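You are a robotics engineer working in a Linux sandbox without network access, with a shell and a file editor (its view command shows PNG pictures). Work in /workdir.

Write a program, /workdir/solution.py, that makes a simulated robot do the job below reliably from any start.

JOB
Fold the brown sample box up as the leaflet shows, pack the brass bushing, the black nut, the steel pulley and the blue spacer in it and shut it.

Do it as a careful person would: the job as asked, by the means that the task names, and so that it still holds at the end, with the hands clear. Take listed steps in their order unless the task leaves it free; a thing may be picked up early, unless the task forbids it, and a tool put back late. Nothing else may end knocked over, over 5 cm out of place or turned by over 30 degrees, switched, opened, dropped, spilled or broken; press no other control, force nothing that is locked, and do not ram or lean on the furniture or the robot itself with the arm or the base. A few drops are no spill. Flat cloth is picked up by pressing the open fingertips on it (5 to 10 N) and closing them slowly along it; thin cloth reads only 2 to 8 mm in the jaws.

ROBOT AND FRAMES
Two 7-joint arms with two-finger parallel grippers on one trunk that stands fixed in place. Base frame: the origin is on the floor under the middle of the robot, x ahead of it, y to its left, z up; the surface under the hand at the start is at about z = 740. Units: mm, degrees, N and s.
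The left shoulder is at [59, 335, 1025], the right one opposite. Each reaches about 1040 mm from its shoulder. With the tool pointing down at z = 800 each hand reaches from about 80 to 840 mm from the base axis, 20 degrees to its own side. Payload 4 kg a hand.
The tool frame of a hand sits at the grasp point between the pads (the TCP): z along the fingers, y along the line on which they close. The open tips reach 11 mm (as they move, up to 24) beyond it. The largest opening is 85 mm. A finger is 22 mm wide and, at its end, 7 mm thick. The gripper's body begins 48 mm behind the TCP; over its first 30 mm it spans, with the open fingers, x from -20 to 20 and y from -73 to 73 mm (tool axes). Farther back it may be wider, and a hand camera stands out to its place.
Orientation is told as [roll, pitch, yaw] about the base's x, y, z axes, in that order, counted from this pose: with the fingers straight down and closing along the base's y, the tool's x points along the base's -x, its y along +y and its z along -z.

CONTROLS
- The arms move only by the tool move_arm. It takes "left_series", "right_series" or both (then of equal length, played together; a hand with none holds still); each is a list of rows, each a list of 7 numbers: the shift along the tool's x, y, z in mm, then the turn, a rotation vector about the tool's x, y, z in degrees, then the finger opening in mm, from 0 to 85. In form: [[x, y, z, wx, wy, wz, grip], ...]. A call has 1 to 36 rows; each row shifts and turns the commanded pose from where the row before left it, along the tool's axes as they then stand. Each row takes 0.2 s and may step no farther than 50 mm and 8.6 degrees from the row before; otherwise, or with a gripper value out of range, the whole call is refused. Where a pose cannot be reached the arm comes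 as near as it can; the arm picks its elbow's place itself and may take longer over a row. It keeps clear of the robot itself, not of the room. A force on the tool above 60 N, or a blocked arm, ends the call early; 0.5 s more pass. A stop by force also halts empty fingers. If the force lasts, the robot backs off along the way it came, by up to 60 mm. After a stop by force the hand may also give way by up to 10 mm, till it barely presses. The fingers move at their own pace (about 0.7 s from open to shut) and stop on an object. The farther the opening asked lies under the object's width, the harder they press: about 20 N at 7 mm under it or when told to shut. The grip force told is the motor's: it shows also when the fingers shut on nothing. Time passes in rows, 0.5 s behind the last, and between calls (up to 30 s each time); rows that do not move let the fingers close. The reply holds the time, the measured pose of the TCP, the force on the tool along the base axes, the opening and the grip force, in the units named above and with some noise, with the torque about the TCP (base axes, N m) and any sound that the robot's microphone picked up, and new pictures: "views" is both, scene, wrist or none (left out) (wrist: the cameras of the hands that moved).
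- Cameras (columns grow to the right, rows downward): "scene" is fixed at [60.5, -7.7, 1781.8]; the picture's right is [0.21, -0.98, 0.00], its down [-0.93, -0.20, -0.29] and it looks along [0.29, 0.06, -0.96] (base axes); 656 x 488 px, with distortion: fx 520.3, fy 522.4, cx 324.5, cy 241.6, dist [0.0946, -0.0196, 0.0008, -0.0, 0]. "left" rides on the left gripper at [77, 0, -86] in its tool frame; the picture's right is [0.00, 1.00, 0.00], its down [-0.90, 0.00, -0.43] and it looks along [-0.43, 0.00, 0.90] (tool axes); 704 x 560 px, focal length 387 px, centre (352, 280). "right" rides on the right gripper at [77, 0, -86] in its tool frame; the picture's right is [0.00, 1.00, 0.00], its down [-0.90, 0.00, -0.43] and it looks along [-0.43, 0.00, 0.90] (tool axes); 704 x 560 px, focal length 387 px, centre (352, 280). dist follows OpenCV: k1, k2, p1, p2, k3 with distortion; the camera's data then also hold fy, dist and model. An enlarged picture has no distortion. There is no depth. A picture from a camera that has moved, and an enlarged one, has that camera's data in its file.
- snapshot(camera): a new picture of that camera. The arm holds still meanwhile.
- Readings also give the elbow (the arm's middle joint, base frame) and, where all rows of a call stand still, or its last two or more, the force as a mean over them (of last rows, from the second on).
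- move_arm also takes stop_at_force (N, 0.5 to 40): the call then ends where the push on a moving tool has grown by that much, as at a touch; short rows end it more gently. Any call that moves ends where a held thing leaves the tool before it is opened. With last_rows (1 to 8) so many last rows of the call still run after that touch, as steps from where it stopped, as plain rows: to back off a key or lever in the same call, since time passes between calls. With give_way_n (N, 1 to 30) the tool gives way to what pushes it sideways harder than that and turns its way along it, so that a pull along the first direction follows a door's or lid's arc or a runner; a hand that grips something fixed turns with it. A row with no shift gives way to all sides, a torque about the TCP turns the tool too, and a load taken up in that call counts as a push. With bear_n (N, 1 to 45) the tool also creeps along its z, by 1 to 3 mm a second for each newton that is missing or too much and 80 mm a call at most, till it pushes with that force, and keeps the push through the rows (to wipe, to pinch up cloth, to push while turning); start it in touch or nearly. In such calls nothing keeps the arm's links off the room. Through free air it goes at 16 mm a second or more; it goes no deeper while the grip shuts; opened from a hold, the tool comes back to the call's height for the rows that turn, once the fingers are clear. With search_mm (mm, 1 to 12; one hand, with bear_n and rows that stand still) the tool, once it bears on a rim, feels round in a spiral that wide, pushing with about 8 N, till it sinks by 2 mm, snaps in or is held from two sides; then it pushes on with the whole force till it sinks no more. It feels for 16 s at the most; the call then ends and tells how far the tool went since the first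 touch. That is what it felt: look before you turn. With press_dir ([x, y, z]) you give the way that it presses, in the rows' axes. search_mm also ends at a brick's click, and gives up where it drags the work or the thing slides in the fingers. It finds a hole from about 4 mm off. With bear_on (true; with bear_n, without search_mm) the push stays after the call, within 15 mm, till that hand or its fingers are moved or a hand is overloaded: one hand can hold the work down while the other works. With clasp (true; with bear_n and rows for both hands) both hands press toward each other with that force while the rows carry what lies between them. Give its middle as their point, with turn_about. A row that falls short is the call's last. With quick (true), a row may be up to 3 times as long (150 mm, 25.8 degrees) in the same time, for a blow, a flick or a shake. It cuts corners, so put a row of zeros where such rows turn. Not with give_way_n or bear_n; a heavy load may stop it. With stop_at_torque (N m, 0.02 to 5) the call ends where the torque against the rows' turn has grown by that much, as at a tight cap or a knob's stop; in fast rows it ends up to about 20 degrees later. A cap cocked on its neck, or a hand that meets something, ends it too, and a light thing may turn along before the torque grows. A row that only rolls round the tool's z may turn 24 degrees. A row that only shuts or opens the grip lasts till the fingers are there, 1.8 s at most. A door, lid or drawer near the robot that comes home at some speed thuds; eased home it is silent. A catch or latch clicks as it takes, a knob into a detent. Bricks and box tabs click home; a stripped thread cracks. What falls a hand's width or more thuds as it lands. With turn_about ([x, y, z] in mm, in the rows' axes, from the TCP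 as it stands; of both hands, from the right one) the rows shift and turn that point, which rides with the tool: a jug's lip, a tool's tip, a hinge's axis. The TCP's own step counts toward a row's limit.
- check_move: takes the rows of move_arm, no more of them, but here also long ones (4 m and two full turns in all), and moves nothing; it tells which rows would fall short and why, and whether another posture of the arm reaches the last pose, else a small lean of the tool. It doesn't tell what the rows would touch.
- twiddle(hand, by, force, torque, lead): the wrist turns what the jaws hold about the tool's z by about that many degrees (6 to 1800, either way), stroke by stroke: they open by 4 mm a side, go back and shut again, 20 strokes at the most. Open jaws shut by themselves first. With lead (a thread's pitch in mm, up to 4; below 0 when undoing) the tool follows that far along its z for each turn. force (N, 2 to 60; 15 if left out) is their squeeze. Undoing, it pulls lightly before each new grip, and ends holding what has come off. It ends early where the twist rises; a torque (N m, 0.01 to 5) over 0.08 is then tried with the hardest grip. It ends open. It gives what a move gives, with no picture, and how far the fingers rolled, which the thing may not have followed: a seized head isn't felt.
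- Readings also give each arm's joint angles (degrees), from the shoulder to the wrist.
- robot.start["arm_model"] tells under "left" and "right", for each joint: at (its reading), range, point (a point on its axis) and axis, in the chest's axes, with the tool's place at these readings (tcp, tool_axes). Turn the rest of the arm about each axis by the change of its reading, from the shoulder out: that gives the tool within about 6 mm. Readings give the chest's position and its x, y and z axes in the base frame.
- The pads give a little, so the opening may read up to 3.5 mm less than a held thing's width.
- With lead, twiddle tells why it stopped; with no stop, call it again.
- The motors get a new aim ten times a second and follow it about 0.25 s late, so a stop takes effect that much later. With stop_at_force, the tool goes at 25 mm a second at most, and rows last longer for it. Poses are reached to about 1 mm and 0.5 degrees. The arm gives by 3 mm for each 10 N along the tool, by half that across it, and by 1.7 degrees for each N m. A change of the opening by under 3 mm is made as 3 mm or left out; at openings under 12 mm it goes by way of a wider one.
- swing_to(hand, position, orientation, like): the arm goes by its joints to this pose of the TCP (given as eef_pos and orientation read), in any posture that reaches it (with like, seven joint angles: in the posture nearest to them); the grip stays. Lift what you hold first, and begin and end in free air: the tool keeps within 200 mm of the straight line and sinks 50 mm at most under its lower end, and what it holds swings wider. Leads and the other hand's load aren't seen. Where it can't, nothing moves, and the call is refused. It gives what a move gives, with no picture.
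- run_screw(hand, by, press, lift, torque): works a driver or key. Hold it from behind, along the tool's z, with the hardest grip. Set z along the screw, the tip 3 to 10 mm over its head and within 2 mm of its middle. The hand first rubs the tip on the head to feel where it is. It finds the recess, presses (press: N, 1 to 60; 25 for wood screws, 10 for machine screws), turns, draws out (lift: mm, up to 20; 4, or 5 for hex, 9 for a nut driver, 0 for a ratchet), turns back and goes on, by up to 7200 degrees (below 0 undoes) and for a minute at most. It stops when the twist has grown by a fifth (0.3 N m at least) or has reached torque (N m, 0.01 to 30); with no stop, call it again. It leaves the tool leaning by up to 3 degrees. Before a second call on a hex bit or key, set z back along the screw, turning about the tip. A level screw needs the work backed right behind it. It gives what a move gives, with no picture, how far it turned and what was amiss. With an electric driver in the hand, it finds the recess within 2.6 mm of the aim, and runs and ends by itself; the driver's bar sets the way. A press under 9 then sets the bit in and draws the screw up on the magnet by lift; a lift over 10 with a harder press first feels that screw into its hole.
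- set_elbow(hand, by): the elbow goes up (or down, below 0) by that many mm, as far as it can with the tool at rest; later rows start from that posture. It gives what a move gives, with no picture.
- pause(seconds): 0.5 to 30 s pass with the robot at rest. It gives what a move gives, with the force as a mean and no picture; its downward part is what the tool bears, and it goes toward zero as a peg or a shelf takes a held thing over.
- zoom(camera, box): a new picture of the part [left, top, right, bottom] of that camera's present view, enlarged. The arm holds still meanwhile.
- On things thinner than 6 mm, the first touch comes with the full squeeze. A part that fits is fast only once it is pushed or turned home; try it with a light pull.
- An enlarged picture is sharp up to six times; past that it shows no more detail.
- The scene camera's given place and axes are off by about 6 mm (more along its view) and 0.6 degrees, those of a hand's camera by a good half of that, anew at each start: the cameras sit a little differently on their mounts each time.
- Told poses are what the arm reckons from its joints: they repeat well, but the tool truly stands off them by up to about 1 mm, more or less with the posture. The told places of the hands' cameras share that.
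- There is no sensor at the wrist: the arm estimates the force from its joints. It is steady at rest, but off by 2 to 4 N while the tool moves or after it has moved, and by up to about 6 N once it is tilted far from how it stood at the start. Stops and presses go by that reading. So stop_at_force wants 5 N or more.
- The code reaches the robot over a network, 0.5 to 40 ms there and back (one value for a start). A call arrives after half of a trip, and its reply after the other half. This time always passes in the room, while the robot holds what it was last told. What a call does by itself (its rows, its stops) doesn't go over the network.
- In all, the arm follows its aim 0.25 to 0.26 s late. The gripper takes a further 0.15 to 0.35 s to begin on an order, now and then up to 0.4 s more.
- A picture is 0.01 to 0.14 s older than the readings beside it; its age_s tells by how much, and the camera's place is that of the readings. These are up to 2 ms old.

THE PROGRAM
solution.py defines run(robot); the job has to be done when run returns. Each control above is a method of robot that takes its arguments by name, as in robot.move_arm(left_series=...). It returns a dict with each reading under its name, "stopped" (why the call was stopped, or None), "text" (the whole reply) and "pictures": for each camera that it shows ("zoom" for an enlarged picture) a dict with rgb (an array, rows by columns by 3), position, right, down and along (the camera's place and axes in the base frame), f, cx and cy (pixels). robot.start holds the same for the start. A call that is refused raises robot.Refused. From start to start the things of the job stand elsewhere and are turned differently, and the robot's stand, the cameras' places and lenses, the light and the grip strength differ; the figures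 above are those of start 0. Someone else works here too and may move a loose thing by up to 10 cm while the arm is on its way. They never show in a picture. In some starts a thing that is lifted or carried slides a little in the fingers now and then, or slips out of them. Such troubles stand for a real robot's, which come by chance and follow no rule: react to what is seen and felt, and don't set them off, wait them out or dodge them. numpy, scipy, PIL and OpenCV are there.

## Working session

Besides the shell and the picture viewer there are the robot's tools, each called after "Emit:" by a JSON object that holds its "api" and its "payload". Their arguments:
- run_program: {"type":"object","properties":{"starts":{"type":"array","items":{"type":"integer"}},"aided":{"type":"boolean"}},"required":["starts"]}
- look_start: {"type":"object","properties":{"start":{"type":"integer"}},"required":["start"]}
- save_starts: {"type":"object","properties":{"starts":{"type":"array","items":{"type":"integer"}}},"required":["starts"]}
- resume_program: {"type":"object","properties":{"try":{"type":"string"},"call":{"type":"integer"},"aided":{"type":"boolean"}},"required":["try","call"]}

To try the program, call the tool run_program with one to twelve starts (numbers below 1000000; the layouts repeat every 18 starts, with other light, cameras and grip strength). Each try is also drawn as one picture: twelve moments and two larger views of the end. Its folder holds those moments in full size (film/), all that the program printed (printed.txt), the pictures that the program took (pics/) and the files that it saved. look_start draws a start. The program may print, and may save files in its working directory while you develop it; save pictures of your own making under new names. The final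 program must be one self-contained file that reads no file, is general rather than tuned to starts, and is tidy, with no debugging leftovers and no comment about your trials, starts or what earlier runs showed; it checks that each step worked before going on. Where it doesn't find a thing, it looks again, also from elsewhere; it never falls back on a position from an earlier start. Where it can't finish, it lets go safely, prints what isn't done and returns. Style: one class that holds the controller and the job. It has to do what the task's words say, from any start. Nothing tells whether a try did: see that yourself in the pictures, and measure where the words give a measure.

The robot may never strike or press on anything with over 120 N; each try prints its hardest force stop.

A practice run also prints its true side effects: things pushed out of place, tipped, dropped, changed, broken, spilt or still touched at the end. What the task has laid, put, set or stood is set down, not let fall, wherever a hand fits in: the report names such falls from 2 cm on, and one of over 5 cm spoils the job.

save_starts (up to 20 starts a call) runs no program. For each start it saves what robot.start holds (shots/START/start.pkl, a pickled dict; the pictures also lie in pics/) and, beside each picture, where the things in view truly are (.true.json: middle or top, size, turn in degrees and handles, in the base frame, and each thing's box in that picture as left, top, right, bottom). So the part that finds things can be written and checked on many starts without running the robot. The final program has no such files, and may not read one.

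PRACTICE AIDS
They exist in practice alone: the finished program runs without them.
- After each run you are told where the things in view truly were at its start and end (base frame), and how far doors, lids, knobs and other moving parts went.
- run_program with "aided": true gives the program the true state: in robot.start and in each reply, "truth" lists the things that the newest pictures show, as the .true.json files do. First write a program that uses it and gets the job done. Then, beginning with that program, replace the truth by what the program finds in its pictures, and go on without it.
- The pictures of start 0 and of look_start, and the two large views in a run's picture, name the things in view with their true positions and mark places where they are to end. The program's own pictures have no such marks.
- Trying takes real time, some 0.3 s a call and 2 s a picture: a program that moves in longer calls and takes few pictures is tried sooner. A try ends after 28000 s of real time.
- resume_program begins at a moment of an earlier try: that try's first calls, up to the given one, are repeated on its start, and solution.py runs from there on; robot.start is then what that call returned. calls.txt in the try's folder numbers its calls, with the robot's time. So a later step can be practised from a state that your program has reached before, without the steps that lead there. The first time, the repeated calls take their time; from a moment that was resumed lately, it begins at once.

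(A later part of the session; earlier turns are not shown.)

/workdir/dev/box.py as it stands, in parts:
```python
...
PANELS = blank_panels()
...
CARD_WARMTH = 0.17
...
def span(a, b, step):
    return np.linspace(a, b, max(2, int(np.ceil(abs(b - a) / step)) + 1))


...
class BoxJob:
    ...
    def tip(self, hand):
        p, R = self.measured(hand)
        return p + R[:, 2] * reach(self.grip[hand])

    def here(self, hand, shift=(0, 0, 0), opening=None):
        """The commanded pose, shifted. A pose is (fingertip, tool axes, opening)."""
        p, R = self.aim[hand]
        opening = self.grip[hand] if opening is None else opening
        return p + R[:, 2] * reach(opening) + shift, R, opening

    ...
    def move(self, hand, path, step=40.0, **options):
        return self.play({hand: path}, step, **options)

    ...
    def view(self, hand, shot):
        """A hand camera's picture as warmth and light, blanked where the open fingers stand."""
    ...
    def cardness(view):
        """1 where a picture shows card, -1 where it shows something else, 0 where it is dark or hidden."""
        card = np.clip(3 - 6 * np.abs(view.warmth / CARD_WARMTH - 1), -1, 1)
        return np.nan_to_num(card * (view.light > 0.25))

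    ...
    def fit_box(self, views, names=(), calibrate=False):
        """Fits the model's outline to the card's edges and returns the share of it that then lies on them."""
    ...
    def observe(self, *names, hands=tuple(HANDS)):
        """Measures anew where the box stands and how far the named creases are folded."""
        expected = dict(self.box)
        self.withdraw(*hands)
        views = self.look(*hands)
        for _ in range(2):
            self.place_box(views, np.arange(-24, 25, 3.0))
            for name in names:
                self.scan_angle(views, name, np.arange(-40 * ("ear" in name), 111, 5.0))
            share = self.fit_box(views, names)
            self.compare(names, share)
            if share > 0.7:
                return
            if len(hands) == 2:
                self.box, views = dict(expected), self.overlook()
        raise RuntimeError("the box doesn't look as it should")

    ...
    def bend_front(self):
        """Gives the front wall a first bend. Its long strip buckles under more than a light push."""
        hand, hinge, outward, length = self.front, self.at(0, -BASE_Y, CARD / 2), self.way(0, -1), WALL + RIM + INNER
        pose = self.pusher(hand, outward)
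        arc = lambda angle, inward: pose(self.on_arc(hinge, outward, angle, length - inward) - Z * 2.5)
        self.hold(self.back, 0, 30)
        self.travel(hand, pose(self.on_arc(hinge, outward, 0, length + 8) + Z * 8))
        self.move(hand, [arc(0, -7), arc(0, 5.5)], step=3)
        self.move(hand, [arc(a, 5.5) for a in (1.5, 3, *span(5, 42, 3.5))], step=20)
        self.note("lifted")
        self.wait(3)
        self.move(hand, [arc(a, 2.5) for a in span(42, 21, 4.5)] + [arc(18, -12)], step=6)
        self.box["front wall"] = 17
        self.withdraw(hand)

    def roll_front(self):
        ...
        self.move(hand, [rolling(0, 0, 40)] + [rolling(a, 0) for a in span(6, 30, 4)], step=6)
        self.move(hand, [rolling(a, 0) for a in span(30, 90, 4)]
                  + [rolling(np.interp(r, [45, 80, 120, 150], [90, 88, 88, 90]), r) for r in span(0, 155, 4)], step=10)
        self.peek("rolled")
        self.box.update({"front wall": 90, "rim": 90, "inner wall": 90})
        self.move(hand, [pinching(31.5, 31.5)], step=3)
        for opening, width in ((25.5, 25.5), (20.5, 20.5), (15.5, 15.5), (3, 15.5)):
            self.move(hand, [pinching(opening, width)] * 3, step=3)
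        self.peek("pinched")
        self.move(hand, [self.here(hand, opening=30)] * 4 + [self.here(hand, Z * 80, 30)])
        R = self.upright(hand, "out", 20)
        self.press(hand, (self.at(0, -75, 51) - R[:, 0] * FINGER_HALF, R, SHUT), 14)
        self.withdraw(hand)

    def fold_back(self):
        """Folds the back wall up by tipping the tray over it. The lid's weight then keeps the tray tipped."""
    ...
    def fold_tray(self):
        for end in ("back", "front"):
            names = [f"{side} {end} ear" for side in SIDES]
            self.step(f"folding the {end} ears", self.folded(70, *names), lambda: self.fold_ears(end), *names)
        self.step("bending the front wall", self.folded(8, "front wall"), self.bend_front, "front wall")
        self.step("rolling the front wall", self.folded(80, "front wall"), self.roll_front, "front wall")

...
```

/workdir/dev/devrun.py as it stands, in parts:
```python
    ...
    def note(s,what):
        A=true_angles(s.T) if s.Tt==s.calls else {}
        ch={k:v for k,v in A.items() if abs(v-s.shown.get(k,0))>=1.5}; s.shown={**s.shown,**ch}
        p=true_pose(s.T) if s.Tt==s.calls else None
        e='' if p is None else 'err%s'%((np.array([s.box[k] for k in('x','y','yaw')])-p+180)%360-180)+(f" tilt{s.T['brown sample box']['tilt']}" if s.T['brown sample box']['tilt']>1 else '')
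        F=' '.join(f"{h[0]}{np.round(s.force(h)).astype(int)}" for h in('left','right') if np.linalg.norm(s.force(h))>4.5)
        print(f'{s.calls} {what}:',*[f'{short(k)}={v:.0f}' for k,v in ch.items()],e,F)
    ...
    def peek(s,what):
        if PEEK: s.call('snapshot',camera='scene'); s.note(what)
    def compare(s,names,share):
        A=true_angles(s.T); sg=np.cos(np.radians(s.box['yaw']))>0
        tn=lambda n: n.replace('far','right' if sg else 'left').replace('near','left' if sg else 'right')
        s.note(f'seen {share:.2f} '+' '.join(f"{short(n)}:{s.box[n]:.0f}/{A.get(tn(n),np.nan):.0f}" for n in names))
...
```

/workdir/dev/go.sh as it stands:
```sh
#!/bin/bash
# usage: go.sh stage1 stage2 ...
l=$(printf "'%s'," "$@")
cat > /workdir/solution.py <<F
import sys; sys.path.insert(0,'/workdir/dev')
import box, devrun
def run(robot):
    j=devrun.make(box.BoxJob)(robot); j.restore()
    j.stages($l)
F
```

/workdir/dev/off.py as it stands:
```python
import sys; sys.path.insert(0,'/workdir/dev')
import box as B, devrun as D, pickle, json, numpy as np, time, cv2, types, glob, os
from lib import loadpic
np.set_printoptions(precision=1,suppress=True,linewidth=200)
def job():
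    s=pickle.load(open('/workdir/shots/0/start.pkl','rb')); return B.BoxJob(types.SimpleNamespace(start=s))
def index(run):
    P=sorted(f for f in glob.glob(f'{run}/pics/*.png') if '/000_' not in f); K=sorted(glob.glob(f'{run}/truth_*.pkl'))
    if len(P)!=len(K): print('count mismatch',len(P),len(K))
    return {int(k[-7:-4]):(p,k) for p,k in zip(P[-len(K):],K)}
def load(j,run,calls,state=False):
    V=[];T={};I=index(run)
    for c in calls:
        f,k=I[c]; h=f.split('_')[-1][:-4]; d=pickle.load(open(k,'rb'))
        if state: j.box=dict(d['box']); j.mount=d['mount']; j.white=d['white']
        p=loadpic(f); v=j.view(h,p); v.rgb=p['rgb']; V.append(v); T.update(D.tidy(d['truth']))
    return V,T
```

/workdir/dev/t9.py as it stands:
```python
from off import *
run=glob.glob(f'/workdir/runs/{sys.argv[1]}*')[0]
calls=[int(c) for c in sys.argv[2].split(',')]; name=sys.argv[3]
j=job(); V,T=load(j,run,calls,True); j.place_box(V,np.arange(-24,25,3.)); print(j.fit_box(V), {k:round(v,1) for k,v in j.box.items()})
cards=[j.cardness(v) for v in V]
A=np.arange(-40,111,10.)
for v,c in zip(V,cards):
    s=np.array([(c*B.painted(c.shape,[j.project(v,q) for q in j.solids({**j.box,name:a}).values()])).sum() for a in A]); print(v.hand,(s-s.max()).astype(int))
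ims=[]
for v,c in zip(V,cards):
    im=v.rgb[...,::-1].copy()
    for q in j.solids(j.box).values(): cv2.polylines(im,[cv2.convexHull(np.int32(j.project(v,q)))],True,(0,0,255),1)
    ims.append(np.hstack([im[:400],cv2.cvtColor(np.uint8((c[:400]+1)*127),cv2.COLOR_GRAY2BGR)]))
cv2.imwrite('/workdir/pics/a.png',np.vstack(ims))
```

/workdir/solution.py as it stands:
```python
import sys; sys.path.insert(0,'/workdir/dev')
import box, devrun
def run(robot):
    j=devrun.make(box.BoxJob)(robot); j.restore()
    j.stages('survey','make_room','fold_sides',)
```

View /workdir/pics/a.png

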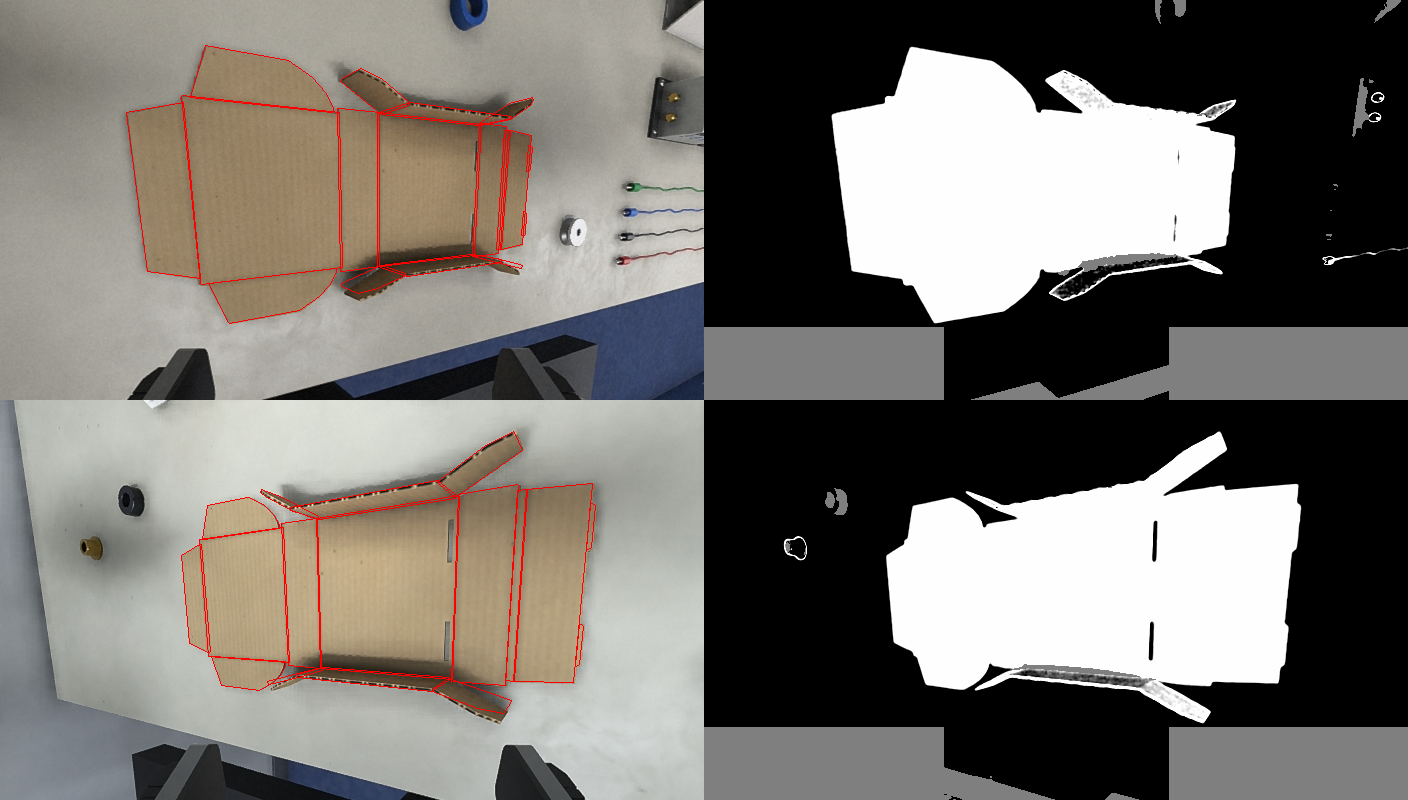

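```bash
cd /workdir/dev; python - <<'E'
from off import *
run=glob.glob(f'/workdir/runs/049*')[0]
j=job(); V,T=load(j,run,[147,148],True)
print(V[0].warmth[280:292,365:372].round(2), V[0].light[285,368]); np.set_printoptions(precision=2)
print(V[0].warmth[280:292,368], V[0].light[280:292,368]); print(V[1].warmth[265:285,390],V[1].light[265:285,390])
E
python - <<'E'
import re
s=open('/workdir/dev/box.py').read()
s=s.replace("""        card = np.clip(3 - 6 * np.abs(view.warmth / CARD_WARMTH - 1), -1, 1)
        return np.nan_to_num(card * (view.light > 0.25))""","""        card = np.interp(view.warmth / CARD_WARMTH, [0.35, 0.65, 2.2, 2.6], [-1, 1, 1, -1])
        return np.nan_to_num(card * (view.light > 0.15))""")
open('/workdir/dev/box.py','w').write(s)
E
python t9.py 049 147,148 "near back ear"; cat t5.py t2.py
```

```text
[[0.3 0.3 0.3 0.3 0.3 0.3 0.3]
 [0.3 0.3 0.3 0.3 0.3 0.3 0.3]
 [0.3 0.3 0.3 0.3 0.3 0.3 0.3]
 [0.3 0.3 0.3 0.3 0.3 0.3 0.3]
 [0.3 0.3 0.3 0.3 0.3 0.3 0.3]
 [0.3 0.3 0.3 0.3 0.3 0.3 0.3]
 [0.3 0.3 0.3 0.3 0.3 0.3 0.3]
 [0.3 0.3 0.3 0.3 0.3 0.3 0.3]
 [0.3 0.3 0.3 0.3 0.3 0.3 0.3]
 [0.3 0.3 0.3 0.3 0.3 0.3 0.3]
 [0.3 0.3 0.3 0.3 0.3 0.3 0.3]
 [0.3 0.3 0.3 0.3 0.3 0.3 0.3]] 0.30322862
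[0.27 0.27 0.27 0.28 0.28 0.28 0.27 0.28 0.28 0.29 0.29 0.28] [0.28 0.29 0.29 0.3  0.3  0.3  0.31 0.32 0.32 0.32 0.32 0.33]
[0.18 0.19 0.19 0.19 0.2  0.21 0.24 0.28 0.28 0.25 0.25 0.26 0.26 0.26 0.26 0.26 0.27 0.27 0.22 0.16] [0.32 0.3  0.28 0.26 0.24 0.21 0.19 0.18 0.22 0.29 0.32 0.33 0.34 0.36 0.38 0.39 0.39 0.39 0.46 0.53]
0.8765264586160109 {'x': np.float64(437.9), 'y': np.float64(-28.3), 'yaw': np.float64(1.0), 'rocked': 0, 'floor': 0.0, 'front wall': 0.0, 'rim': 0.0, 'inner wall': 0.0, 'back wall': 0.0, 'lid': 0.0, 'flap': 0.0, 'far side': np.float64(89.9), 'far front ear': np.float64(-27.6), 'far back ear': np.float64(-28.1), 'far tab': 0.0, 'far wing': 0.0, 'near side': 88, 'near front ear': -15, 'near back ear': -15, 'near tab': 0.0, 'near wing': 0.0}
left [-471  -88    0 -443 -632 -654 -719 -722 -721 -723 -724 -724 -724 -724 -724 -724]
right [-400 -139    0 -123 -172 -152 -135 -114  -99  -85  -77  -68  -62  -56  -51  -49]
from off import *
H={'brass bushing':20,'black nut':17,'steel pulley':18,'blue spacer':18}
prof={n:[] for n in H}
th=np.linspace(0,2*np.pi,48,endpoint=False); r=np.arange(2,27,0.5)
def P(j,v,c,h):
    pts=np.stack([c[0]+r[:,None]*np.cos(th),c[1]+r[:,None]*np.sin(th),np.full((len(r),48),740+h)],-1)
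    L=B.sampled(np.log(v.light),j.project(v,pts)); g=np.abs(np.gradient(L,0.5,axis=0)); return (g/(g+0.1)).mean(1)
for i in range(18):
    s=pickle.load(open(f'/workdir/shots/{i}/start.pkl','rb')); j=B.BoxJob(types.SimpleNamespace(start=s))
    for h in B.HANDS:
        v=j.view(h,s['pictures'][h])
        for t in json.load(open(f'/workdir/shots/{i}/pics/000_{h}.true.json'))['things']:
            if t['name'] in H:
                c=np.array(t['centre'][:2]); best=max(((np.nan_to_num(np.sort(P(j,v,c+[a,b],H[t['name']]))[-6:].sum()),a,b) for a in range(-7,8) for b in range(-7,8)))
                p=P(j,v,c+best[1:],H[t['name']])
                if np.isfinite(p).all(): prof[t['name']].append(p)
np.set_printoptions(precision=2)
for n,p in prof.items():
    m=np.median(p,0); k=[i for i in range(1,len(m)-1) if m[i]>=m[i-1] and m[i]>=m[i+1]]
    print(n,len(p),[(float(r[i]),round(float(m[i]),2)) for i in k])
from off import *
from scipy import ndimage
tiles=[]
for i in range(18):
    s=pickle.load(open(f'/workdir/shots/{i}/start.pkl','rb'))
    j=job(); V=[j.view(h,s['pictures'][h]) for h in B.HANDS]
    P=j.grid(B.MAP_CORNER,B.MAP_SIZE,4)
    n=np.zeros(P.shape[:2]); bare=np.zeros(P.shape[:2])
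    for v in V:
        px=j.project(v,P)
        L=np.log(v.light); rough=np.abs(cv2.GaussianBlur(L,(0,0),0.7)-cv2.GaussianBlur(L,(0,0),2.5))
        other=(np.abs(cv2.GaussianBlur(v.warmth,(0,0),2))>0.03)|(v.light<0.4)|(rough>0.03)
        other=ndimage.maximum_filter(other,7)+0*rough
        o=B.sampled(other,px); ok=np.isfinite(o); n+=ok; bare+=(o<0.5)
    b=np.stack([bare/np.maximum(n,1)*255,(bare>0)*255,n*60],-1).astype(np.uint8)
    tiles.append(b[::-1,::-1])
cv2.imwrite('/workdir/pics/a.png',np.vstack([np.hstack(tiles[k:k+6]) for k in(0,6,12)]))
```

```bash
cd /workdir
dev/go.sh fold_tray
```

```text
(no output)
```

Emit:
{"api": "resume_program", "payload": {"try": "049_start3", "call": 148, "aided": true}}

```text
start 3: the program ran to its end; ended at 755 s after 181 calls; force stops 2, the hardest at 60 N; side effects: none; picture: runs/050_start3/film.png
truly, at the start (base frame, mm): brown sample box middle [385.0, 141.0, 741.0], turned 5.0 degrees; brass bushing middle [518.0, 502.0, 750.0], turned -176.0 degrees; brown sample box inside top [385.0, 143.0, 743.0], turned 5.0 degrees; black nut middle [575.0, 376.0, 748.0], turned -138.0 degrees; steel pulley middle [382.0, -255.0, 749.0], turned 53.0 degrees; blue spacer middle [620.0, 88.0, 749.0], turned -141.0 degrees; brown sample box inner wall middle [397.0, -14.0, 741.0], turned to 0.0 degrees (shut 90.0, open 0.0); brown sample box wall top middle [395.0, 13.0, 741.0], turned to -0.0 degrees (shut 90.0, open 0.0); brown sample box right front ear middle [498.0, 47.0, 741.0], turned to -0.0 degrees (shut 90.0, open 0.0); brown sample box front wall middle [393.0, 40.0, 741.0], turned to -0.0 degrees (shut 90.0, open 0.0); brown sample box right lid wing middle [464.0, 347.0,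 741.0], turned to 0.0 degrees (shut 90.0, open 0.0); brown sample box lid flap middle [362.0, 427.0, 741.0], turned to 0.0 degrees (shut 90.0, open 0.0); brown sample box lid middle [369.0, 336.0, 741.0], turned to 0.0 degrees (shut 90.0, open 0.0); brown sample box left front ear middle [288.0, 30.0, 741.0], turned to -0.0 degrees (shut 90.0, open 0.0); brown sample box right back ear middle [482.0, 249.0, 741.0], turned to 0.0 degrees (shut 90.0, open 0.0); brown sample box right side middle [490.0, 149.0, 741.0], turned to -0.0 degrees (shut 90.0, open 0.0)
truly, at the end (base frame, mm): brown sample box middle [448.0, -18.0, 742.0], turned -1.0 degrees; brass bushing middle [518.0, 502.0, 750.0], turned -176.0 degrees; brown sample box inside top [448.0, -16.0, 743.0], turned -1.0 degrees; black nut middle [575.0, 376.0, 748.0], turned -138.0 degrees; steel pulley middle [380.0, -324.0, 749.0], turned 52.0 degrees; blue spacer middle [641.0, -68.0, 749.0], turned -141.0 degrees; brown sample box inner wall middle [446.0, -113.0, 791.0], turned to 54.4 degrees (shut 90.0, open 0.0); brown sample box wall top middle [446.0, -133.0, 774.0], turned to 53.4 degrees (shut 90.0, open 0.0); brown sample box left front ear middle [394.0, -88.0, 766.0], turned to 93.8 degrees (shut 90.0, open 0.0); brown sample box front wall middle [446.0, -114.0, 756.0], turned to 37.2 degrees (shut 90.0, open 0.0); brown sample box right front ear middle [499.0, -91.0, 765.0], turned to 91.9 degrees (shut 90.0, open 0.0); brown sample box lid flap middle [453.0, 269.0, 742.0], turned to 0.4 degrees (shut 90.0, open 0.0); brown sample box left lid wing middle [356.0, 183.0, 742.0], turned to 0.7 degrees (shut 90.0, open 0.0); brown sample box lid middle [451.0, 178.0, 741.0], turned to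 0.0 degrees (shut 90.0, open 0.0); brown sample box left side middle [366.0, -17.0, 766.0], turned to 89.6 degrees (shut 90.0, open 0.0); brown sample box left back ear middle [394.0, 55.0, 766.0], turned to 93.2 degrees (shut 90.0, open 0.0)
truly, parts that move: brown sample box inner wall turns from 90 (shut) to 0 (open) degrees: 0 at the start, -1.6 to 110.2 on the way, 54.4 at the end; brown sample box wall top turns from 90 (shut) to 0 (open) degrees: -0 at the start, -0 to 98.3 on the way, 53.4 at the end; brown sample box right front ear turns from 90 (shut) to 0 (open) degrees: -0 at the start, -57.8 to 156.5 on the way, 91.9 at the end; brown sample box front wall turns from 90 (shut) to 0 (open) degrees: -0 at the start, -0 to 90.8 on the way, 37.2 at the end; brown sample box right lid wing turns from 90 (shut) to 0 (open) degrees: 0 at the start, 0 to 0.9 on the way, 0.8 at the end; brown sample box lid flap turns from 90 (shut) to 0 (open) degrees: 0 at the start, 0 to 0.6 on the way, 0.4 at the end; brown sample box lid turns from 90 (shut) to 0 (open) degrees: 0 at the start, -0.2 to 0 on the way, 0 at the end; brown sample box left front ear turns from 90 (shut) to 0 (open) degrees: -0 at the start, -50.9 to 159.9 on the way, 93.8 at the end
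be=91 err[-0.3  0.8  0.2] 
== folding the front ears @185 t=393
191 press 11.6 tip -2.0: lbe=94 err[-0.6  1.1  0.1] l[-4  4 18]
192 confirm 0.83 0.2: err[-0.8  1.3  0.1] l[-4  4 18]
210 seen 0.76 ffe:94/92 nfe:94/94: lfe=94 rfe=92 rs=86 err[-0.2  1.6  0. ] 
== bending the front wall @210 t=457
217 press 13.3 tip -2.1: err[-0.3  1.7  0.1] l[-4  3 21]
218 confirm 0.68 0.6: err[-0.1  1.1  0. ] l[-4  3 21]
223 lifted: iw=-2 rim=5 err[-0.9  0.7  0.3] l[-4  4 21]
231 seen 0.76 fw:1/0: err[-0.1  1.7  0.2] 
== bending the front wall @231 t=513
237 press 11.3 tip -2.0: err[-0.3  1.8  0.2] l[-5  4 18]
238 confirm 0.67 0.5: err[-0.1  1.3  0.2] l[-5  4 18]
243 lifted: iw=12 rim=23 fw=24 err[-1.1  0.8  0.2] l[-2  3 16]
251 seen 0.75 fw:14/10: iw=1 rim=9 fw=10 err[-0.2  2.2  0.1] 
== rolling the front wall @251 t=568
257 press 11.7 tip -1.8: err[-0.5  2.3 -0. ] l[-1  3 16]
258 confirm 0.64 0.7: err[-0.1  2.1 -0.1] l[-1  3 16]
265 rolled: rim=98 iw=45 fw=91 ls=90 rs=90 err[-0.9  2.5  0.1] l[ 0  2 15] r[-2 -4 12]
271 pinched: iw=110 rim=70 lfe=90 rfe=90 err[-1.5  2.3 -0. ] l[ 1  2 15]
277 press 6.1 tip -1.4: iw=66 rim=56 fw=52 err[-1.7  2.9  0.1] l[-1  2 17] r[-1  2 12]
283 seen 0.88 fw:51/52: iw=63 rim=54 err[-0.5  1.7 -0. ] 
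== rolling the front wall @283 t=641
289 press 11.7 tip -1.8: err[-0.4  2.  -0. ] l[-3  3 18]
290 confirm 0.90 0.7: err[-0.1  1.8 -0.1] l[-3  3 18]
297 rolled: iw=26 rim=91 fw=50 rfe=100 lfe=101 err[-1.2  2.2  0.1] l[-2  2 15] r[-10 -13  51]
  !298 stopped in row 5 (right hand): the force on the tool passed its limit at 60 N (the reading
rolling the front wall: stopped in row 5 (right hand): the force on the tool passed its limit at 60 N (the readings are from after the stop); the commanded pose is now the measured one
306 seen 0.86 fw:41/42: iw=54 rim=54 lfe=89 fw=42 rfe=87 err[-0.4  1.7 -0. ] 
== rolling the front wall @306 t=698
312 press 12.0 tip -1.8: err[-0.5  1.9  0.2] l[-3  2 18]
313 confirm 0.89 0.4: err[-0.5  2.   0.1] l[-3  2 18]
320 rolled: iw=32 rim=90 lfe=101 rfe=100 err[-1.1  1.7 -0. ] l[-2  2 17] r[-11 -11  49]
  !321 stopped in row 5 (right hand): the force on the tool passed its limit at 60 N (the reading
rolling the front wall: stopped in row 5 (right hand): the force on the tool passed its limit at 60 N (the readings are from after the stop); the commanded pose is now the measured one
329 seen 0.95 fw:36/37: iw=54 rim=53 lfe=94 fw=37 rfe=92 err[-0.2  2.2  0. ] 
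FAILED rolling the front wall didn't work
== end @329 t=754
real 708
```

```bash
cd /workdir; head -24 runs/050*/printed.txt; ls runs/050*/pics | tr '\n' ' '; grep -n "def front\|def roll" -A48 dev/job.py | sed -n 1,110p
```

```text
== folding the back ears @148 t=301
154 press 10.4 tip -1.3: err[-0.4  1.6  0.2] r[-5 -1 18]
155 confirm 0.97 0.2: err[-0.4  1.8  0.2] r[-5 -1 18]
173 seen 0.70 fbe:90/nan nbe:91/nan: ls=84 rs=84 err[-0.2  1.7  0.1] 
185 seen 0.80 fbe:94/91 nbe:92/nan: rbe=91 err[-0.3  0.8  0.2] 
== folding the front ears @185 t=393
191 press 11.6 tip -2.0: lbe=94 err[-0.6  1.1  0.1] l[-4  4 18]
192 confirm 0.83 0.2: err[-0.8  1.3  0.1] l[-4  4 18]
210 seen 0.76 ffe:94/92 nfe:94/94: lfe=94 rfe=92 rs=86 err[-0.2  1.6  0. ] 
== bending the front wall @210 t=457
217 press 13.3 tip -2.1: err[-0.3  1.7  0.1] l[-4  3 21]
218 confirm 0.68 0.6: err[-0.1  1.1  0. ] l[-4  3 21]
223 lifted: iw=-2 rim=5 err[-0.9  0.7  0.3] l[-4  4 21]
231 seen 0.76 fw:1/0: err[-0.1  1.7  0.2] 
== bending the front wall @231 t=513
237 press 11.3 tip -2.0: err[-0.3  1.8  0.2] l[-5  4 18]
238 confirm 0.67 0.5: err[-0.1  1.3  0.2] l[-5  4 18]
243 lifted: iw=12 rim=23 fw=24 err[-1.1  0.8  0.2] l[-2  3 16]
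251 seen 0.75 fw:14/10: iw=1 rim=9 fw=10 err[-0.2  2.2  0.1] 
== rolling the front wall @251 t=568
257 press 11.7 tip -1.8: err[-0.5  2.3 -0. ] l[-1  3 16]
258 confirm 0.64 0.7: err[-0.1  2.1 -0.1] l[-1  3 16]
265 rolled: rim=98 iw=45 fw=91 ls=90 rs=90 err[-0.9  2.5  0.1] l[ 0  2 15] r[-2 -4 12]
271 pinched: iw=110 rim=70 lfe=90 rfe=90 err[-1.5  2.3 -0. ] l[ 1  2 15]
181_right.json 181_right.png 189_left.json 189_left.png 209_left.json 209_left.png 210_right.json 210_right.png 215_left.json 215_left.png 216_right.json 216_right.png 222_left.json 222_left.png 223_right.json 223_right.png 230_right.json 230_right.png 250_left.json 250_left.png 251_right.json 251_right.png 259_right.json 259_right.png 273_left.json 273_left.png 274_right.json 274_right.png 281_right.json 281_right.png 294_left.json 294_left.png 295_right.json 295_right.png 303_right.json 303_right.png 310_scene.json 310_scene.png 316_scene.json 316_scene.png 327_left.json 327_left.png 328_right.json 328_right.png 336_right.json 336_right.png 343_scene.json 343_scene.png 351_left.json 351_left.png 352_right.json 352_right.png 360_right.json 360_right.png 367_scene.json 367_scene.png 375_left.json 375_left.png 376_right.json 376_right.png 363:    def roll_front(self):
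364-        hand = self.front
365-        along = lambda angle: np.array([-cos(angle), sin(angle)])
366-
367-        def pose(wall, roll, radius=31.0):
368-            angle = wall + roll
369-            hinge = np.array([-BASE_Y, CARD / 2]) + FRONT * along(wall) + WALL_TOP * along(wall + roll / 2)
370-            y, z = hinge + CARD / 2 * along(angle - 90) + radius * along(angle)
371-            lean = np.interp(roll, [0, 90, 160], [35, 20, 0])
372-            across = np.array([cos(lean), sin(lean)])
373-            y, z = (y, z) - across * FINGER_THICK * np.interp(angle + lean, [170, 190], [1, 0])
374-            outer = -BASE_Y - CARD / 2 - np.interp(roll, [70, 110], [10, 0])
375-            opening = min((y - outer) / cos(lean), 0.7 * roll) if roll > 0 else 0.0
376-            y, z = (y, z) - across * opening / 2
377-            return self.at(0, y, max(z, 4)), self.upright(hand, "far", lean), max(opening, 0.0)
378-
379-        self.travel(hand, pose(0, 0, 62), 70)
380-        self.move(hand, [pose(0, 0, 40)] + [pose(a, 0) for a in span(6, 30, 4)], step=6)
381-        self.peek("wall 30")
382-        self.move(hand, [pose(a, 0) for a in span(30, 90, 4)], step=10)
383-        self.peek("wall up")
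384-        self.move(hand, [pose(np.interp(r, [45, 80, 120, 150], [90, 88, 88, 90]), r) for r in span(0, 155, 4)], step=10)
385-        self.peek("rolled")
386-
387-    def click_tabs(self, lean=-8.0):
388-        hand = self.front
389-        R = self.upright(hand, "far", lean)
390-
391-        def pinch(z, opening, width):
392-            outer = np.array([-BASE_Y - CARD / 2 + (51 - z) * sin(lean), z])
393-            y, z = outer + np.array([cos(lean), sin(lean)]) * width / 2
394-            return self.at(0, y, z), R, opening
395-
396-        slack = -40 * sin(lean)
397-        self.move(hand, [pinch(12, 26 + slack, 26 + slack)], step=3)
398-        self.peek("deep")
399-        for opening in (20, 15, 10, 3):
400-            self.move(hand, [pinch(12, opening + slack * (opening > 3), max(opening, 10) + slack)] * 3, step=3)
401-            self.peek(f"pinch {opening}")
402-        self.move(hand, [self.here(hand, opening=30)] * 4)
403-        self.move(hand, [self.here(hand, Z * 80)])
404-        self.peek("open")
405-
406-    def seat_tabs(self):
407-        hand = self.front
408-        R = self.upright(hand, "far")
409-        self.move(hand, [(self.at(0, -68.5, 65), R, 0.0)] * 5)
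410-        for z in (50, 47, 44, 41):
411-            self.move(hand, [(self.at(0, -68.5, z), R, 0.0)], step=3)
```

```bash
cd /workdir; for r in 033 034 035 036 037; do echo "--- $r"; grep -h -i "rolled\|deep\|pinch\|open\|seat\|click\|wall up\|wall 30" runs/${r}*/printed.txt | cut -c1-220; done; sed -n 406,440p dev/job.py; grep -n "def front_wall" -A25 dev/job.py
```

```text
--- 033
125 wall 30 w=0.0: Ls=83 Rs=85 Lfe=91 Rfe=93 Lbe=91 Rbe=96 fw=25 wt=18 iw=6 box[ 0.3 -0.3  0.7] t0 b[-3 -3 22]
128 wall up w=0.0: Ls=83 Rs=85 Lfe=91 Rfe=93 Lbe=91 Rbe=96 fw=79 wt=18 iw=6 box[ 1.3 -0.3  0.7] t0 b[-3 -3 22]
132 rolled w=24.3: Ls=90 Rs=90 Lfe=93 Rfe=93 Lbe=91 Rbe=96 fw=91 wt=92 iw=53 box[ 1.3 -0.3  0.7] t0 f[-1  1  9] b[-2 -2 22]
== click_tabs @call 132 t=325
135 deep w=33.6: Ls=90 Rs=90 Lfe=90 Rfe=90 Lbe=91 Rbe=96 fw=89 wt=97 iw=57 box[ 1.3 -0.3  0.7] t0 f[-3  1  8] b[-2 -2 22]
138 pinch 20 w=29.1: Ls=90 Rs=90 Lfe=90 Rfe=90 Lbe=91 Rbe=96 fw=90 wt=94 iw=64 box[ 1.3 -0.3  0.7] t0 f[ 0 -2  5] b[-2 -2 22]
141 pinch 15 w=25.5: Ls=89 Rs=90 Lfe=90 Rfe=90 Lbe=91 Rbe=96 fw=90 wt=84 iw=78 box[ 1.3 -0.3  0.7] t0 f[ 1 -5  5] b[-3 -2 22]
144 pinch 10 w=20.1: Ls=89 Rs=90 Lfe=92 Rfe=92 Lbe=91 Rbe=96 fw=91 wt=73 iw=96 box[ 1.4 -1.3  0.7] t0 f[-1 -4  5] b[-2 -2 20]
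147 pinch 3 w=13.2: Ls=89 Rs=90 Lfe=90 Rfe=90 Lbe=91 Rbe=96 fw=90 wt=73 iw=107 box[ 1.4 -1.3  0.7] t0 f[-1  1  6] b[-2 -2 20]
151 open w=30.0: Ls=88 Rs=90 Lfe=90 Rfe=90 Lbe=91 Rbe=96 fw=90 wt=76 iw=103 box[ 1.4 -1.3  0.7] t0 b[-2 -2 20]
--- 034
== seat_tabs @call 151 t=335
  !156  heard: click, click
--- 035
    self.swing(hand, tip - R[:, 2] * reach(opening), R)
--- 036
--- 037
    def seat_tabs(self):
        hand = self.front
        R = self.upright(hand, "far")
        self.move(hand, [(self.at(0, -68.5, 65), R, 0.0)] * 5)
        for z in (50, 47, 44, 41):
            self.move(hand, [(self.at(0, -68.5, z), R, 0.0)], step=3)
            self.peek(f"press {z}")
        self.move(hand, [(self.at(0, -68.5, 90), R, 0.0)], step=10)
        self.peek("up")

    def on_lid(self, wall, lid, radius, out=0.0, x=0.0):
        """Point at radius from the lid's crease and out beyond its middle plane, for these two crease angles."""
        a = wall + lid
        return self.at(x, BASE_Y + BACK * cos(wall) + radius * cos(a) + out * sin(a),
                       CARD / 2 + BACK * sin(wall) + radius * sin(a) - out * cos(a))

    def lid_pusher(self, wall, lid, radius, gap=0.0, lean=50.0):
        """Fingertips on the lid's outer face, or under its far edge while that lies flatter than the fingers."""
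        R = self.upright(self.back, "far", lean)
        slant = wall + lid + lean - 90
        if slant < 0:
            return self.on_lid(wall, lid, LID + CARD / 2, CARD / 2 + 6 + gap) + R[:, 2] * 22, R, 0.0
        return self.on_lid(wall, lid, radius, CARD / 2 + gap + 4.5 * abs(cos(slant))), R, 0.0

    def lift_lid(self, top=48.0):
        hand, flap = self.back, self.angle("flap")

        def pinch(wall, opening, depth=20.0):
            pull = np.interp(wall, [0, 6], [0, 3])
            tip = self.on_lid(wall, 0, LID + pull + (FLAP - depth) * cos(flap), -(FLAP - depth) * sin(flap))
            return tip, self.upright(hand, "far", 90 - flap - wall), opening

        self.travel(hand, pinch(0, 30, -15))
        self.move(hand, [pinch(0, 30)], step=10)
        self.move(hand, [pinch(0, 0)] * 5)
```

View /workdir/runs/050_start3/film.png

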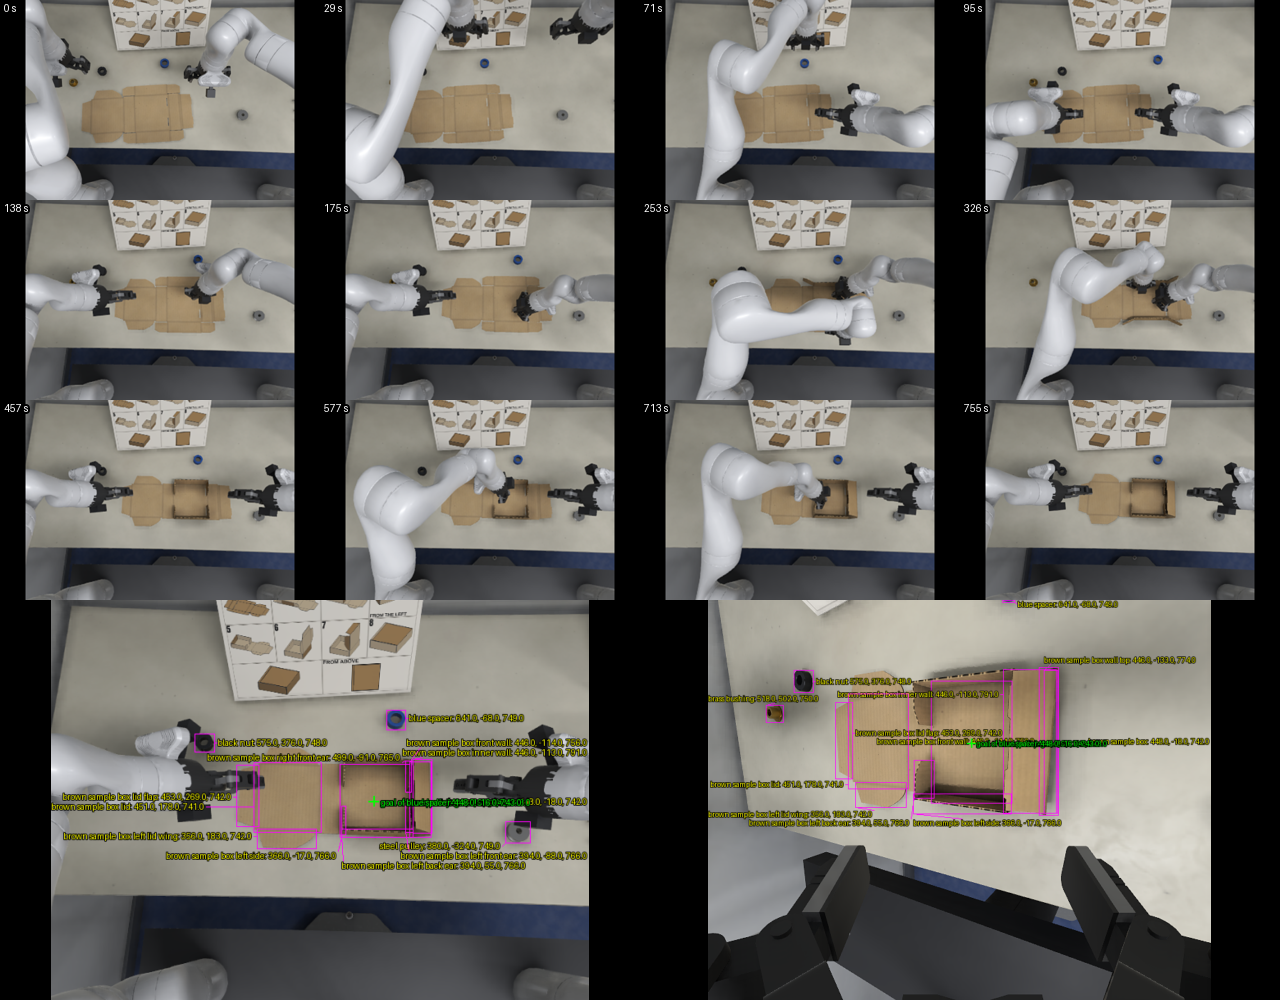

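```bash
cd /workdir/dev; python - <<'E'
s=open('box.py').read()
s=s.replace("""            share = self.fit_box(views, names)
            self.compare(names, share)""","""            share = self.fit_box(views, [name for name in PANELS if self.box[name] or name in names])
            self.compare(names, share)""")
s=s.replace("""        self.move(hand, [arc(0, -7), arc(0, 5.5)], step=3)
        self.move(hand, [arc(a, 5.5) for a in (1.5, 3, *span(5, 42, 3.5))], step=20)
        self.note("lifted")
""","""        self.move(hand, [arc(0, -7)], step=3)
        for q in (-2, 0, 2, 4):
            self.move(hand, [arc(0, q)], step=3)
            self.peek(f"q {q} defl {(self.tip(hand) - self.here(hand)[0]) @ outward:.1f} z {self.tip(hand)[2] - self.table:.1f}")
        for a in (1.5, 3, 5, 8, 12, 18, 26, 34, 42):
            self.move(hand, [arc(a, 4)], step=3)
            self.peek(f"a {a} defl {(self.tip(hand) - self.here(hand)[0]) @ outward:.1f} z {self.tip(hand)[2] - self.table:.1f}")
""")
s=s.replace("""        self.peek("pinched")
""","""        self.peek("pinched")
        for _ in range(3):
            self.move(hand, [self.here(hand, Z * -2.5)], step=3)
            self.peek(f"drag z {self.tip(hand)[2] - self.table:.1f} w {self.state[hand + '_width']}")
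        self.move(hand, [self.here(hand, opening=30)] * 4)
        self.peek("open")
""")
s=s.replace("""self.roll_front, "front wall")""","""self.roll_front, "front wall", tries=1)""")
open('box.py','w').write(s)
E
./go.sh fold_tray
```

```text
(no output)
```

Emit:
{"api": "resume_program", "payload": {"try": "050_start3", "call": 210, "aided": true}}

```text
start 3: the program ran to its end; ended at 642 s after 111 calls; force stops 0; side effects: none; picture: runs/051_start3/film.png
truly, at the start (base frame, mm): brown sample box middle [385.0, 141.0, 741.0], turned 5.0 degrees; brass bushing middle [518.0, 502.0, 750.0], turned -176.0 degrees; brown sample box inside top [385.0, 143.0, 743.0], turned 5.0 degrees; black nut middle [575.0, 376.0, 748.0], turned -138.0 degrees; steel pulley middle [382.0, -255.0, 749.0], turned 53.0 degrees; blue spacer middle [620.0, 88.0, 749.0], turned -141.0 degrees; brown sample box inner wall middle [397.0, -14.0, 741.0], turned to 0.0 degrees (shut 90.0, open 0.0); brown sample box wall top middle [395.0, 13.0, 741.0], turned to -0.0 degrees (shut 90.0, open 0.0); brown sample box right front ear middle [498.0, 47.0, 741.0], turned to -0.0 degrees (shut 90.0, open 0.0); brown sample box front wall middle [393.0, 40.0, 741.0], turned to -0.0 degrees (shut 90.0, open 0.0); brown sample box right lid wing middle [464.0, 347.0, 741.0], turned to 0.0 degrees (shut 90.0, open 0.0); brown sample box lid flap middle [362.0, 427.0, 741.0], turned to 0.0 degrees (shut 90.0, open 0.0); brown sample box lid middle [369.0, 336.0, 741.0], turned to 0.0 degrees (shut 90.0, open 0.0); brown sample box left front ear middle [288.0, 30.0, 741.0], turned to -0.0 degrees (shut 90.0, open 0.0); brown sample box right back ear middle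 [482.0, 249.0, 741.0], turned to 0.0 degrees (shut 90.0, open 0.0); brown sample box right side middle [490.0, 149.0, 741.0], turned to -0.0 degrees (shut 90.0, open 0.0)
truly, at the end (base frame, mm): brown sample box middle [444.0, -20.0, 742.0], turned -1.0 degrees; brass bushing middle [518.0, 502.0, 750.0], turned -176.0 degrees; brown sample box inside top [444.0, -18.0, 743.0], turned -1.0 degrees; black nut middle [575.0, 376.0, 748.0], turned -138.0 degrees; steel pulley middle [380.0, -324.0, 749.0], turned 52.0 degrees; blue spacer middle [641.0, -68.0, 749.0], turned -141.0 degrees; brown sample box inner wall middle [443.0, -108.0, 802.0], turned to 28.5 degrees (shut 90.0, open 0.0); brown sample box wall top middle [443.0, -126.0, 782.0], turned to 55.6 degrees (shut 90.0, open 0.0); brown sample box left front ear middle [391.0, -93.0, 766.0], turned to 89.3 degrees (shut 90.0, open 0.0); brown sample box front wall middle [443.0, -112.0, 760.0], turned to 51.5 degrees (shut 90.0, open 0.0); brown sample box right front ear middle [495.0, -94.0, 765.0], turned to 89.5 degrees (shut 90.0, open 0.0); brown sample box lid flap middle [447.0, 267.0, 742.0], turned to 0.5 degrees (shut 90.0, open 0.0); brown sample box left lid wing middle [350.0, 180.0, 742.0], turned to 0.7 degrees (shut 90.0, open 0.0); brown sample box lid middle [446.0, 176.0, 741.0], turned to 0.0 degrees (shut 90.0, open 0.0); brown sample box left side middle [362.0, -19.0, 766.0], turned to 89.6 degrees (shut 90.0, open 0.0); brown sample box left back ear middle [390.0, 52.0, 766.0], turned to 93.1 degrees (shut 90.0, open 0.0)
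truly, parts that move: brown sample box inner wall turns from 90 (shut) to 0 (open) degrees: 0 at the start, -1.6 to 55.3 on the way, 28.5 at the end; brown sample box wall top turns from 90 (shut) to 0 (open) degrees: -0 at the start, -0 to 97.2 on the way, 55.6 at the end; brown sample box right front ear turns from 90 (shut) to 0 (open) degrees: -0 at the start, -27.7 to 156.5 on the way, 89.5 at the end; brown sample box front wall turns from 90 (shut) to 0 (open) degrees: -0 at the start, -0 to 90.7 on the way, 51.5 at the end; brown sample box right lid wing turns from 90 (shut) to 0 (open) degrees: 0 at the start, 0 to 0.8 on the way, 0.8 at the end; brown sample box lid flap turns from 90 (shut) to 0 (open) degrees: 0 at the start, 0 to 0.5 on the way, 0.5 at the end; brown sample box lid turns from 90 (shut) to 0 (open) degrees: 0 at the start, -0.1 to 1.5 on the way, 0 at the end; brown sample box left front ear turns from 90 (shut) to 0 (open) degrees: -0 at the start, -24.6 to 159.9 on the way, 89.3 at the end
]
229 q 4 defl 6.3 z -0.7: err[-0.7  1.7  0.1] l[-3  2 17] r[ 0 -9  4]
231 a 1.5 defl 6.2 z -0.3: err[-0.7  1.7  0.1] l[-3  3 17] r[ 0 -8  0]
233 a 3 defl 5.8 z 1.6: err[-0.7  1.5  0.1] l[-2  3 17] r[ 0 -9 -1]
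235 a 5 defl 5.7 z 6.0: fw=3 err[-0.7  1.5  0.1] l[-2  3 17] r[-1 -8 -1]
237 a 8 defl 5.7 z 10.5: iw=2 rim=3 err[-0.7  1.3  0.1] l[-2  3 17] r[-1 -7 -1]
239 a 12 defl 5.3 z 17.2: iw=5 rim=6 fw=5 err[-0.7  1.3  0.1] l[-2  3 17] r[ 0 -8  0]
241 a 18 defl 4.9 z 27.2: iw=9 rim=10 fw=7 err[-0.9  1.1  0.5] l[-2  3 17] r[ 1 -7  0]
243 a 26 defl 3.7 z 40.1: iw=13 rim=14 fw=11 err[-0.9  1.1  0.5] l[-2  3 17] r[ 0 -6  2]
245 a 34 defl 2.5 z 51.2: rim=20 fw=15 err[-0.9  1.1  0.5] l[-2  3 17]
247 a 42 defl -0.6 z 61.8: iw=-2 rim=3 fw=0 err[-0.9  1.1  0.5] l[-2  3 17]
255 seen 0.99 fw:-0/0: err[ 0.1  1.5 -0. ] 
== bending the front wall @255 t=521
261 press 12.2 tip -2.0: err[-0.2  1.7  0.1] l[-5  4 18]
262 confirm 1.00 0.9: err[ 0.2  1.2 -0. ] l[-5  4 18]
268 q -2 defl 0.2 z -0.8: err[-0.4  2.1  0.1] l[-4  3 17]
270 q 0 defl 2.2 z -0.8: err[-0.4  2.1  0.1] l[-4  3 17] r[-1 -3  3]
272 q 2 defl 4.1 z -0.8: err[-0.4  2.1  0.1] l[-4  3 17] r[-1 -6  3]
274 q 4 defl 6.1 z -0.8: err[-0.4  2.1  0.1] l[-4  4 17] r[ -2 -10   4]
276 a 1.5 defl 5.9 z -0.4: err[-0.8  2.1  0.1] l[-4  4 18] r[-1 -9  0]
278 a 3 defl 6.0 z 2.2: rim=5 err[-1.   1.9  0.3] l[-4  4 17] r[-1 -9 -1]
280 a 5 defl 5.9 z 5.4: iw=2 rim=7 err[-1.   1.3  0.3] l[-4  4 18] r[-1 -8  0]
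282 a 8 defl 5.2 z 10.5: iw=4 rim=9 err[-1.   1.3  0.3] l[-4  4 18] r[-1 -7 -1]
284 a 12 defl 4.9 z 17.6: iw=6 rim=11 fw=3 err[-1.   1.3  0.3] l[-4  4 17] r[ 0 -7  1]
286 a 18 defl 4.1 z 27.2: iw=9 rim=14 fw=6 err[-1.   1.3  0.3] l[-4  4 17] r[ 1 -7  3]
288 a 26 defl 2.7 z 40.3: iw=11 rim=18 fw=11 err[-1.   1.3  0.3] l[-4  4 17]
290 a 34 defl 2.1 z 51.7: iw=13 rim=21 fw=16 err[-1.   1.3  0.3] l[-4  4 17]
292 a 42 defl 2.3 z 61.8: rim=22 fw=24 err[-1.   1.3  0.3] l[-4  4 17] r[ 0 -4  2]
300 seen 0.98 fw:13/9: iw=1 rim=9 fw=9 err[-0.1  1.7 -0.1] 
== rolling the front wall @300 t=586
306 press 12.1 tip -2.0: err[-0.3  1.7 -0. ] l[-3  2 19]
307 confirm 0.99 0.3: err[-0.2  1.8 -0.1] l[-3  2 19]
  !313 stopped in row 20 (right hand): the held thing left the tool; the commanded pose is now th
rolling the front wall: stopped in row 20 (right hand): the held thing left the tool; the commanded pose is now the measured one
321 seen 0.77 fw:109/52: iw=28 rim=56 lfe=89 fw=52 rfe=90 ls=90 rs=90 err[-0.1  2.   0.2] 
== end @321 t=642
real 382
```

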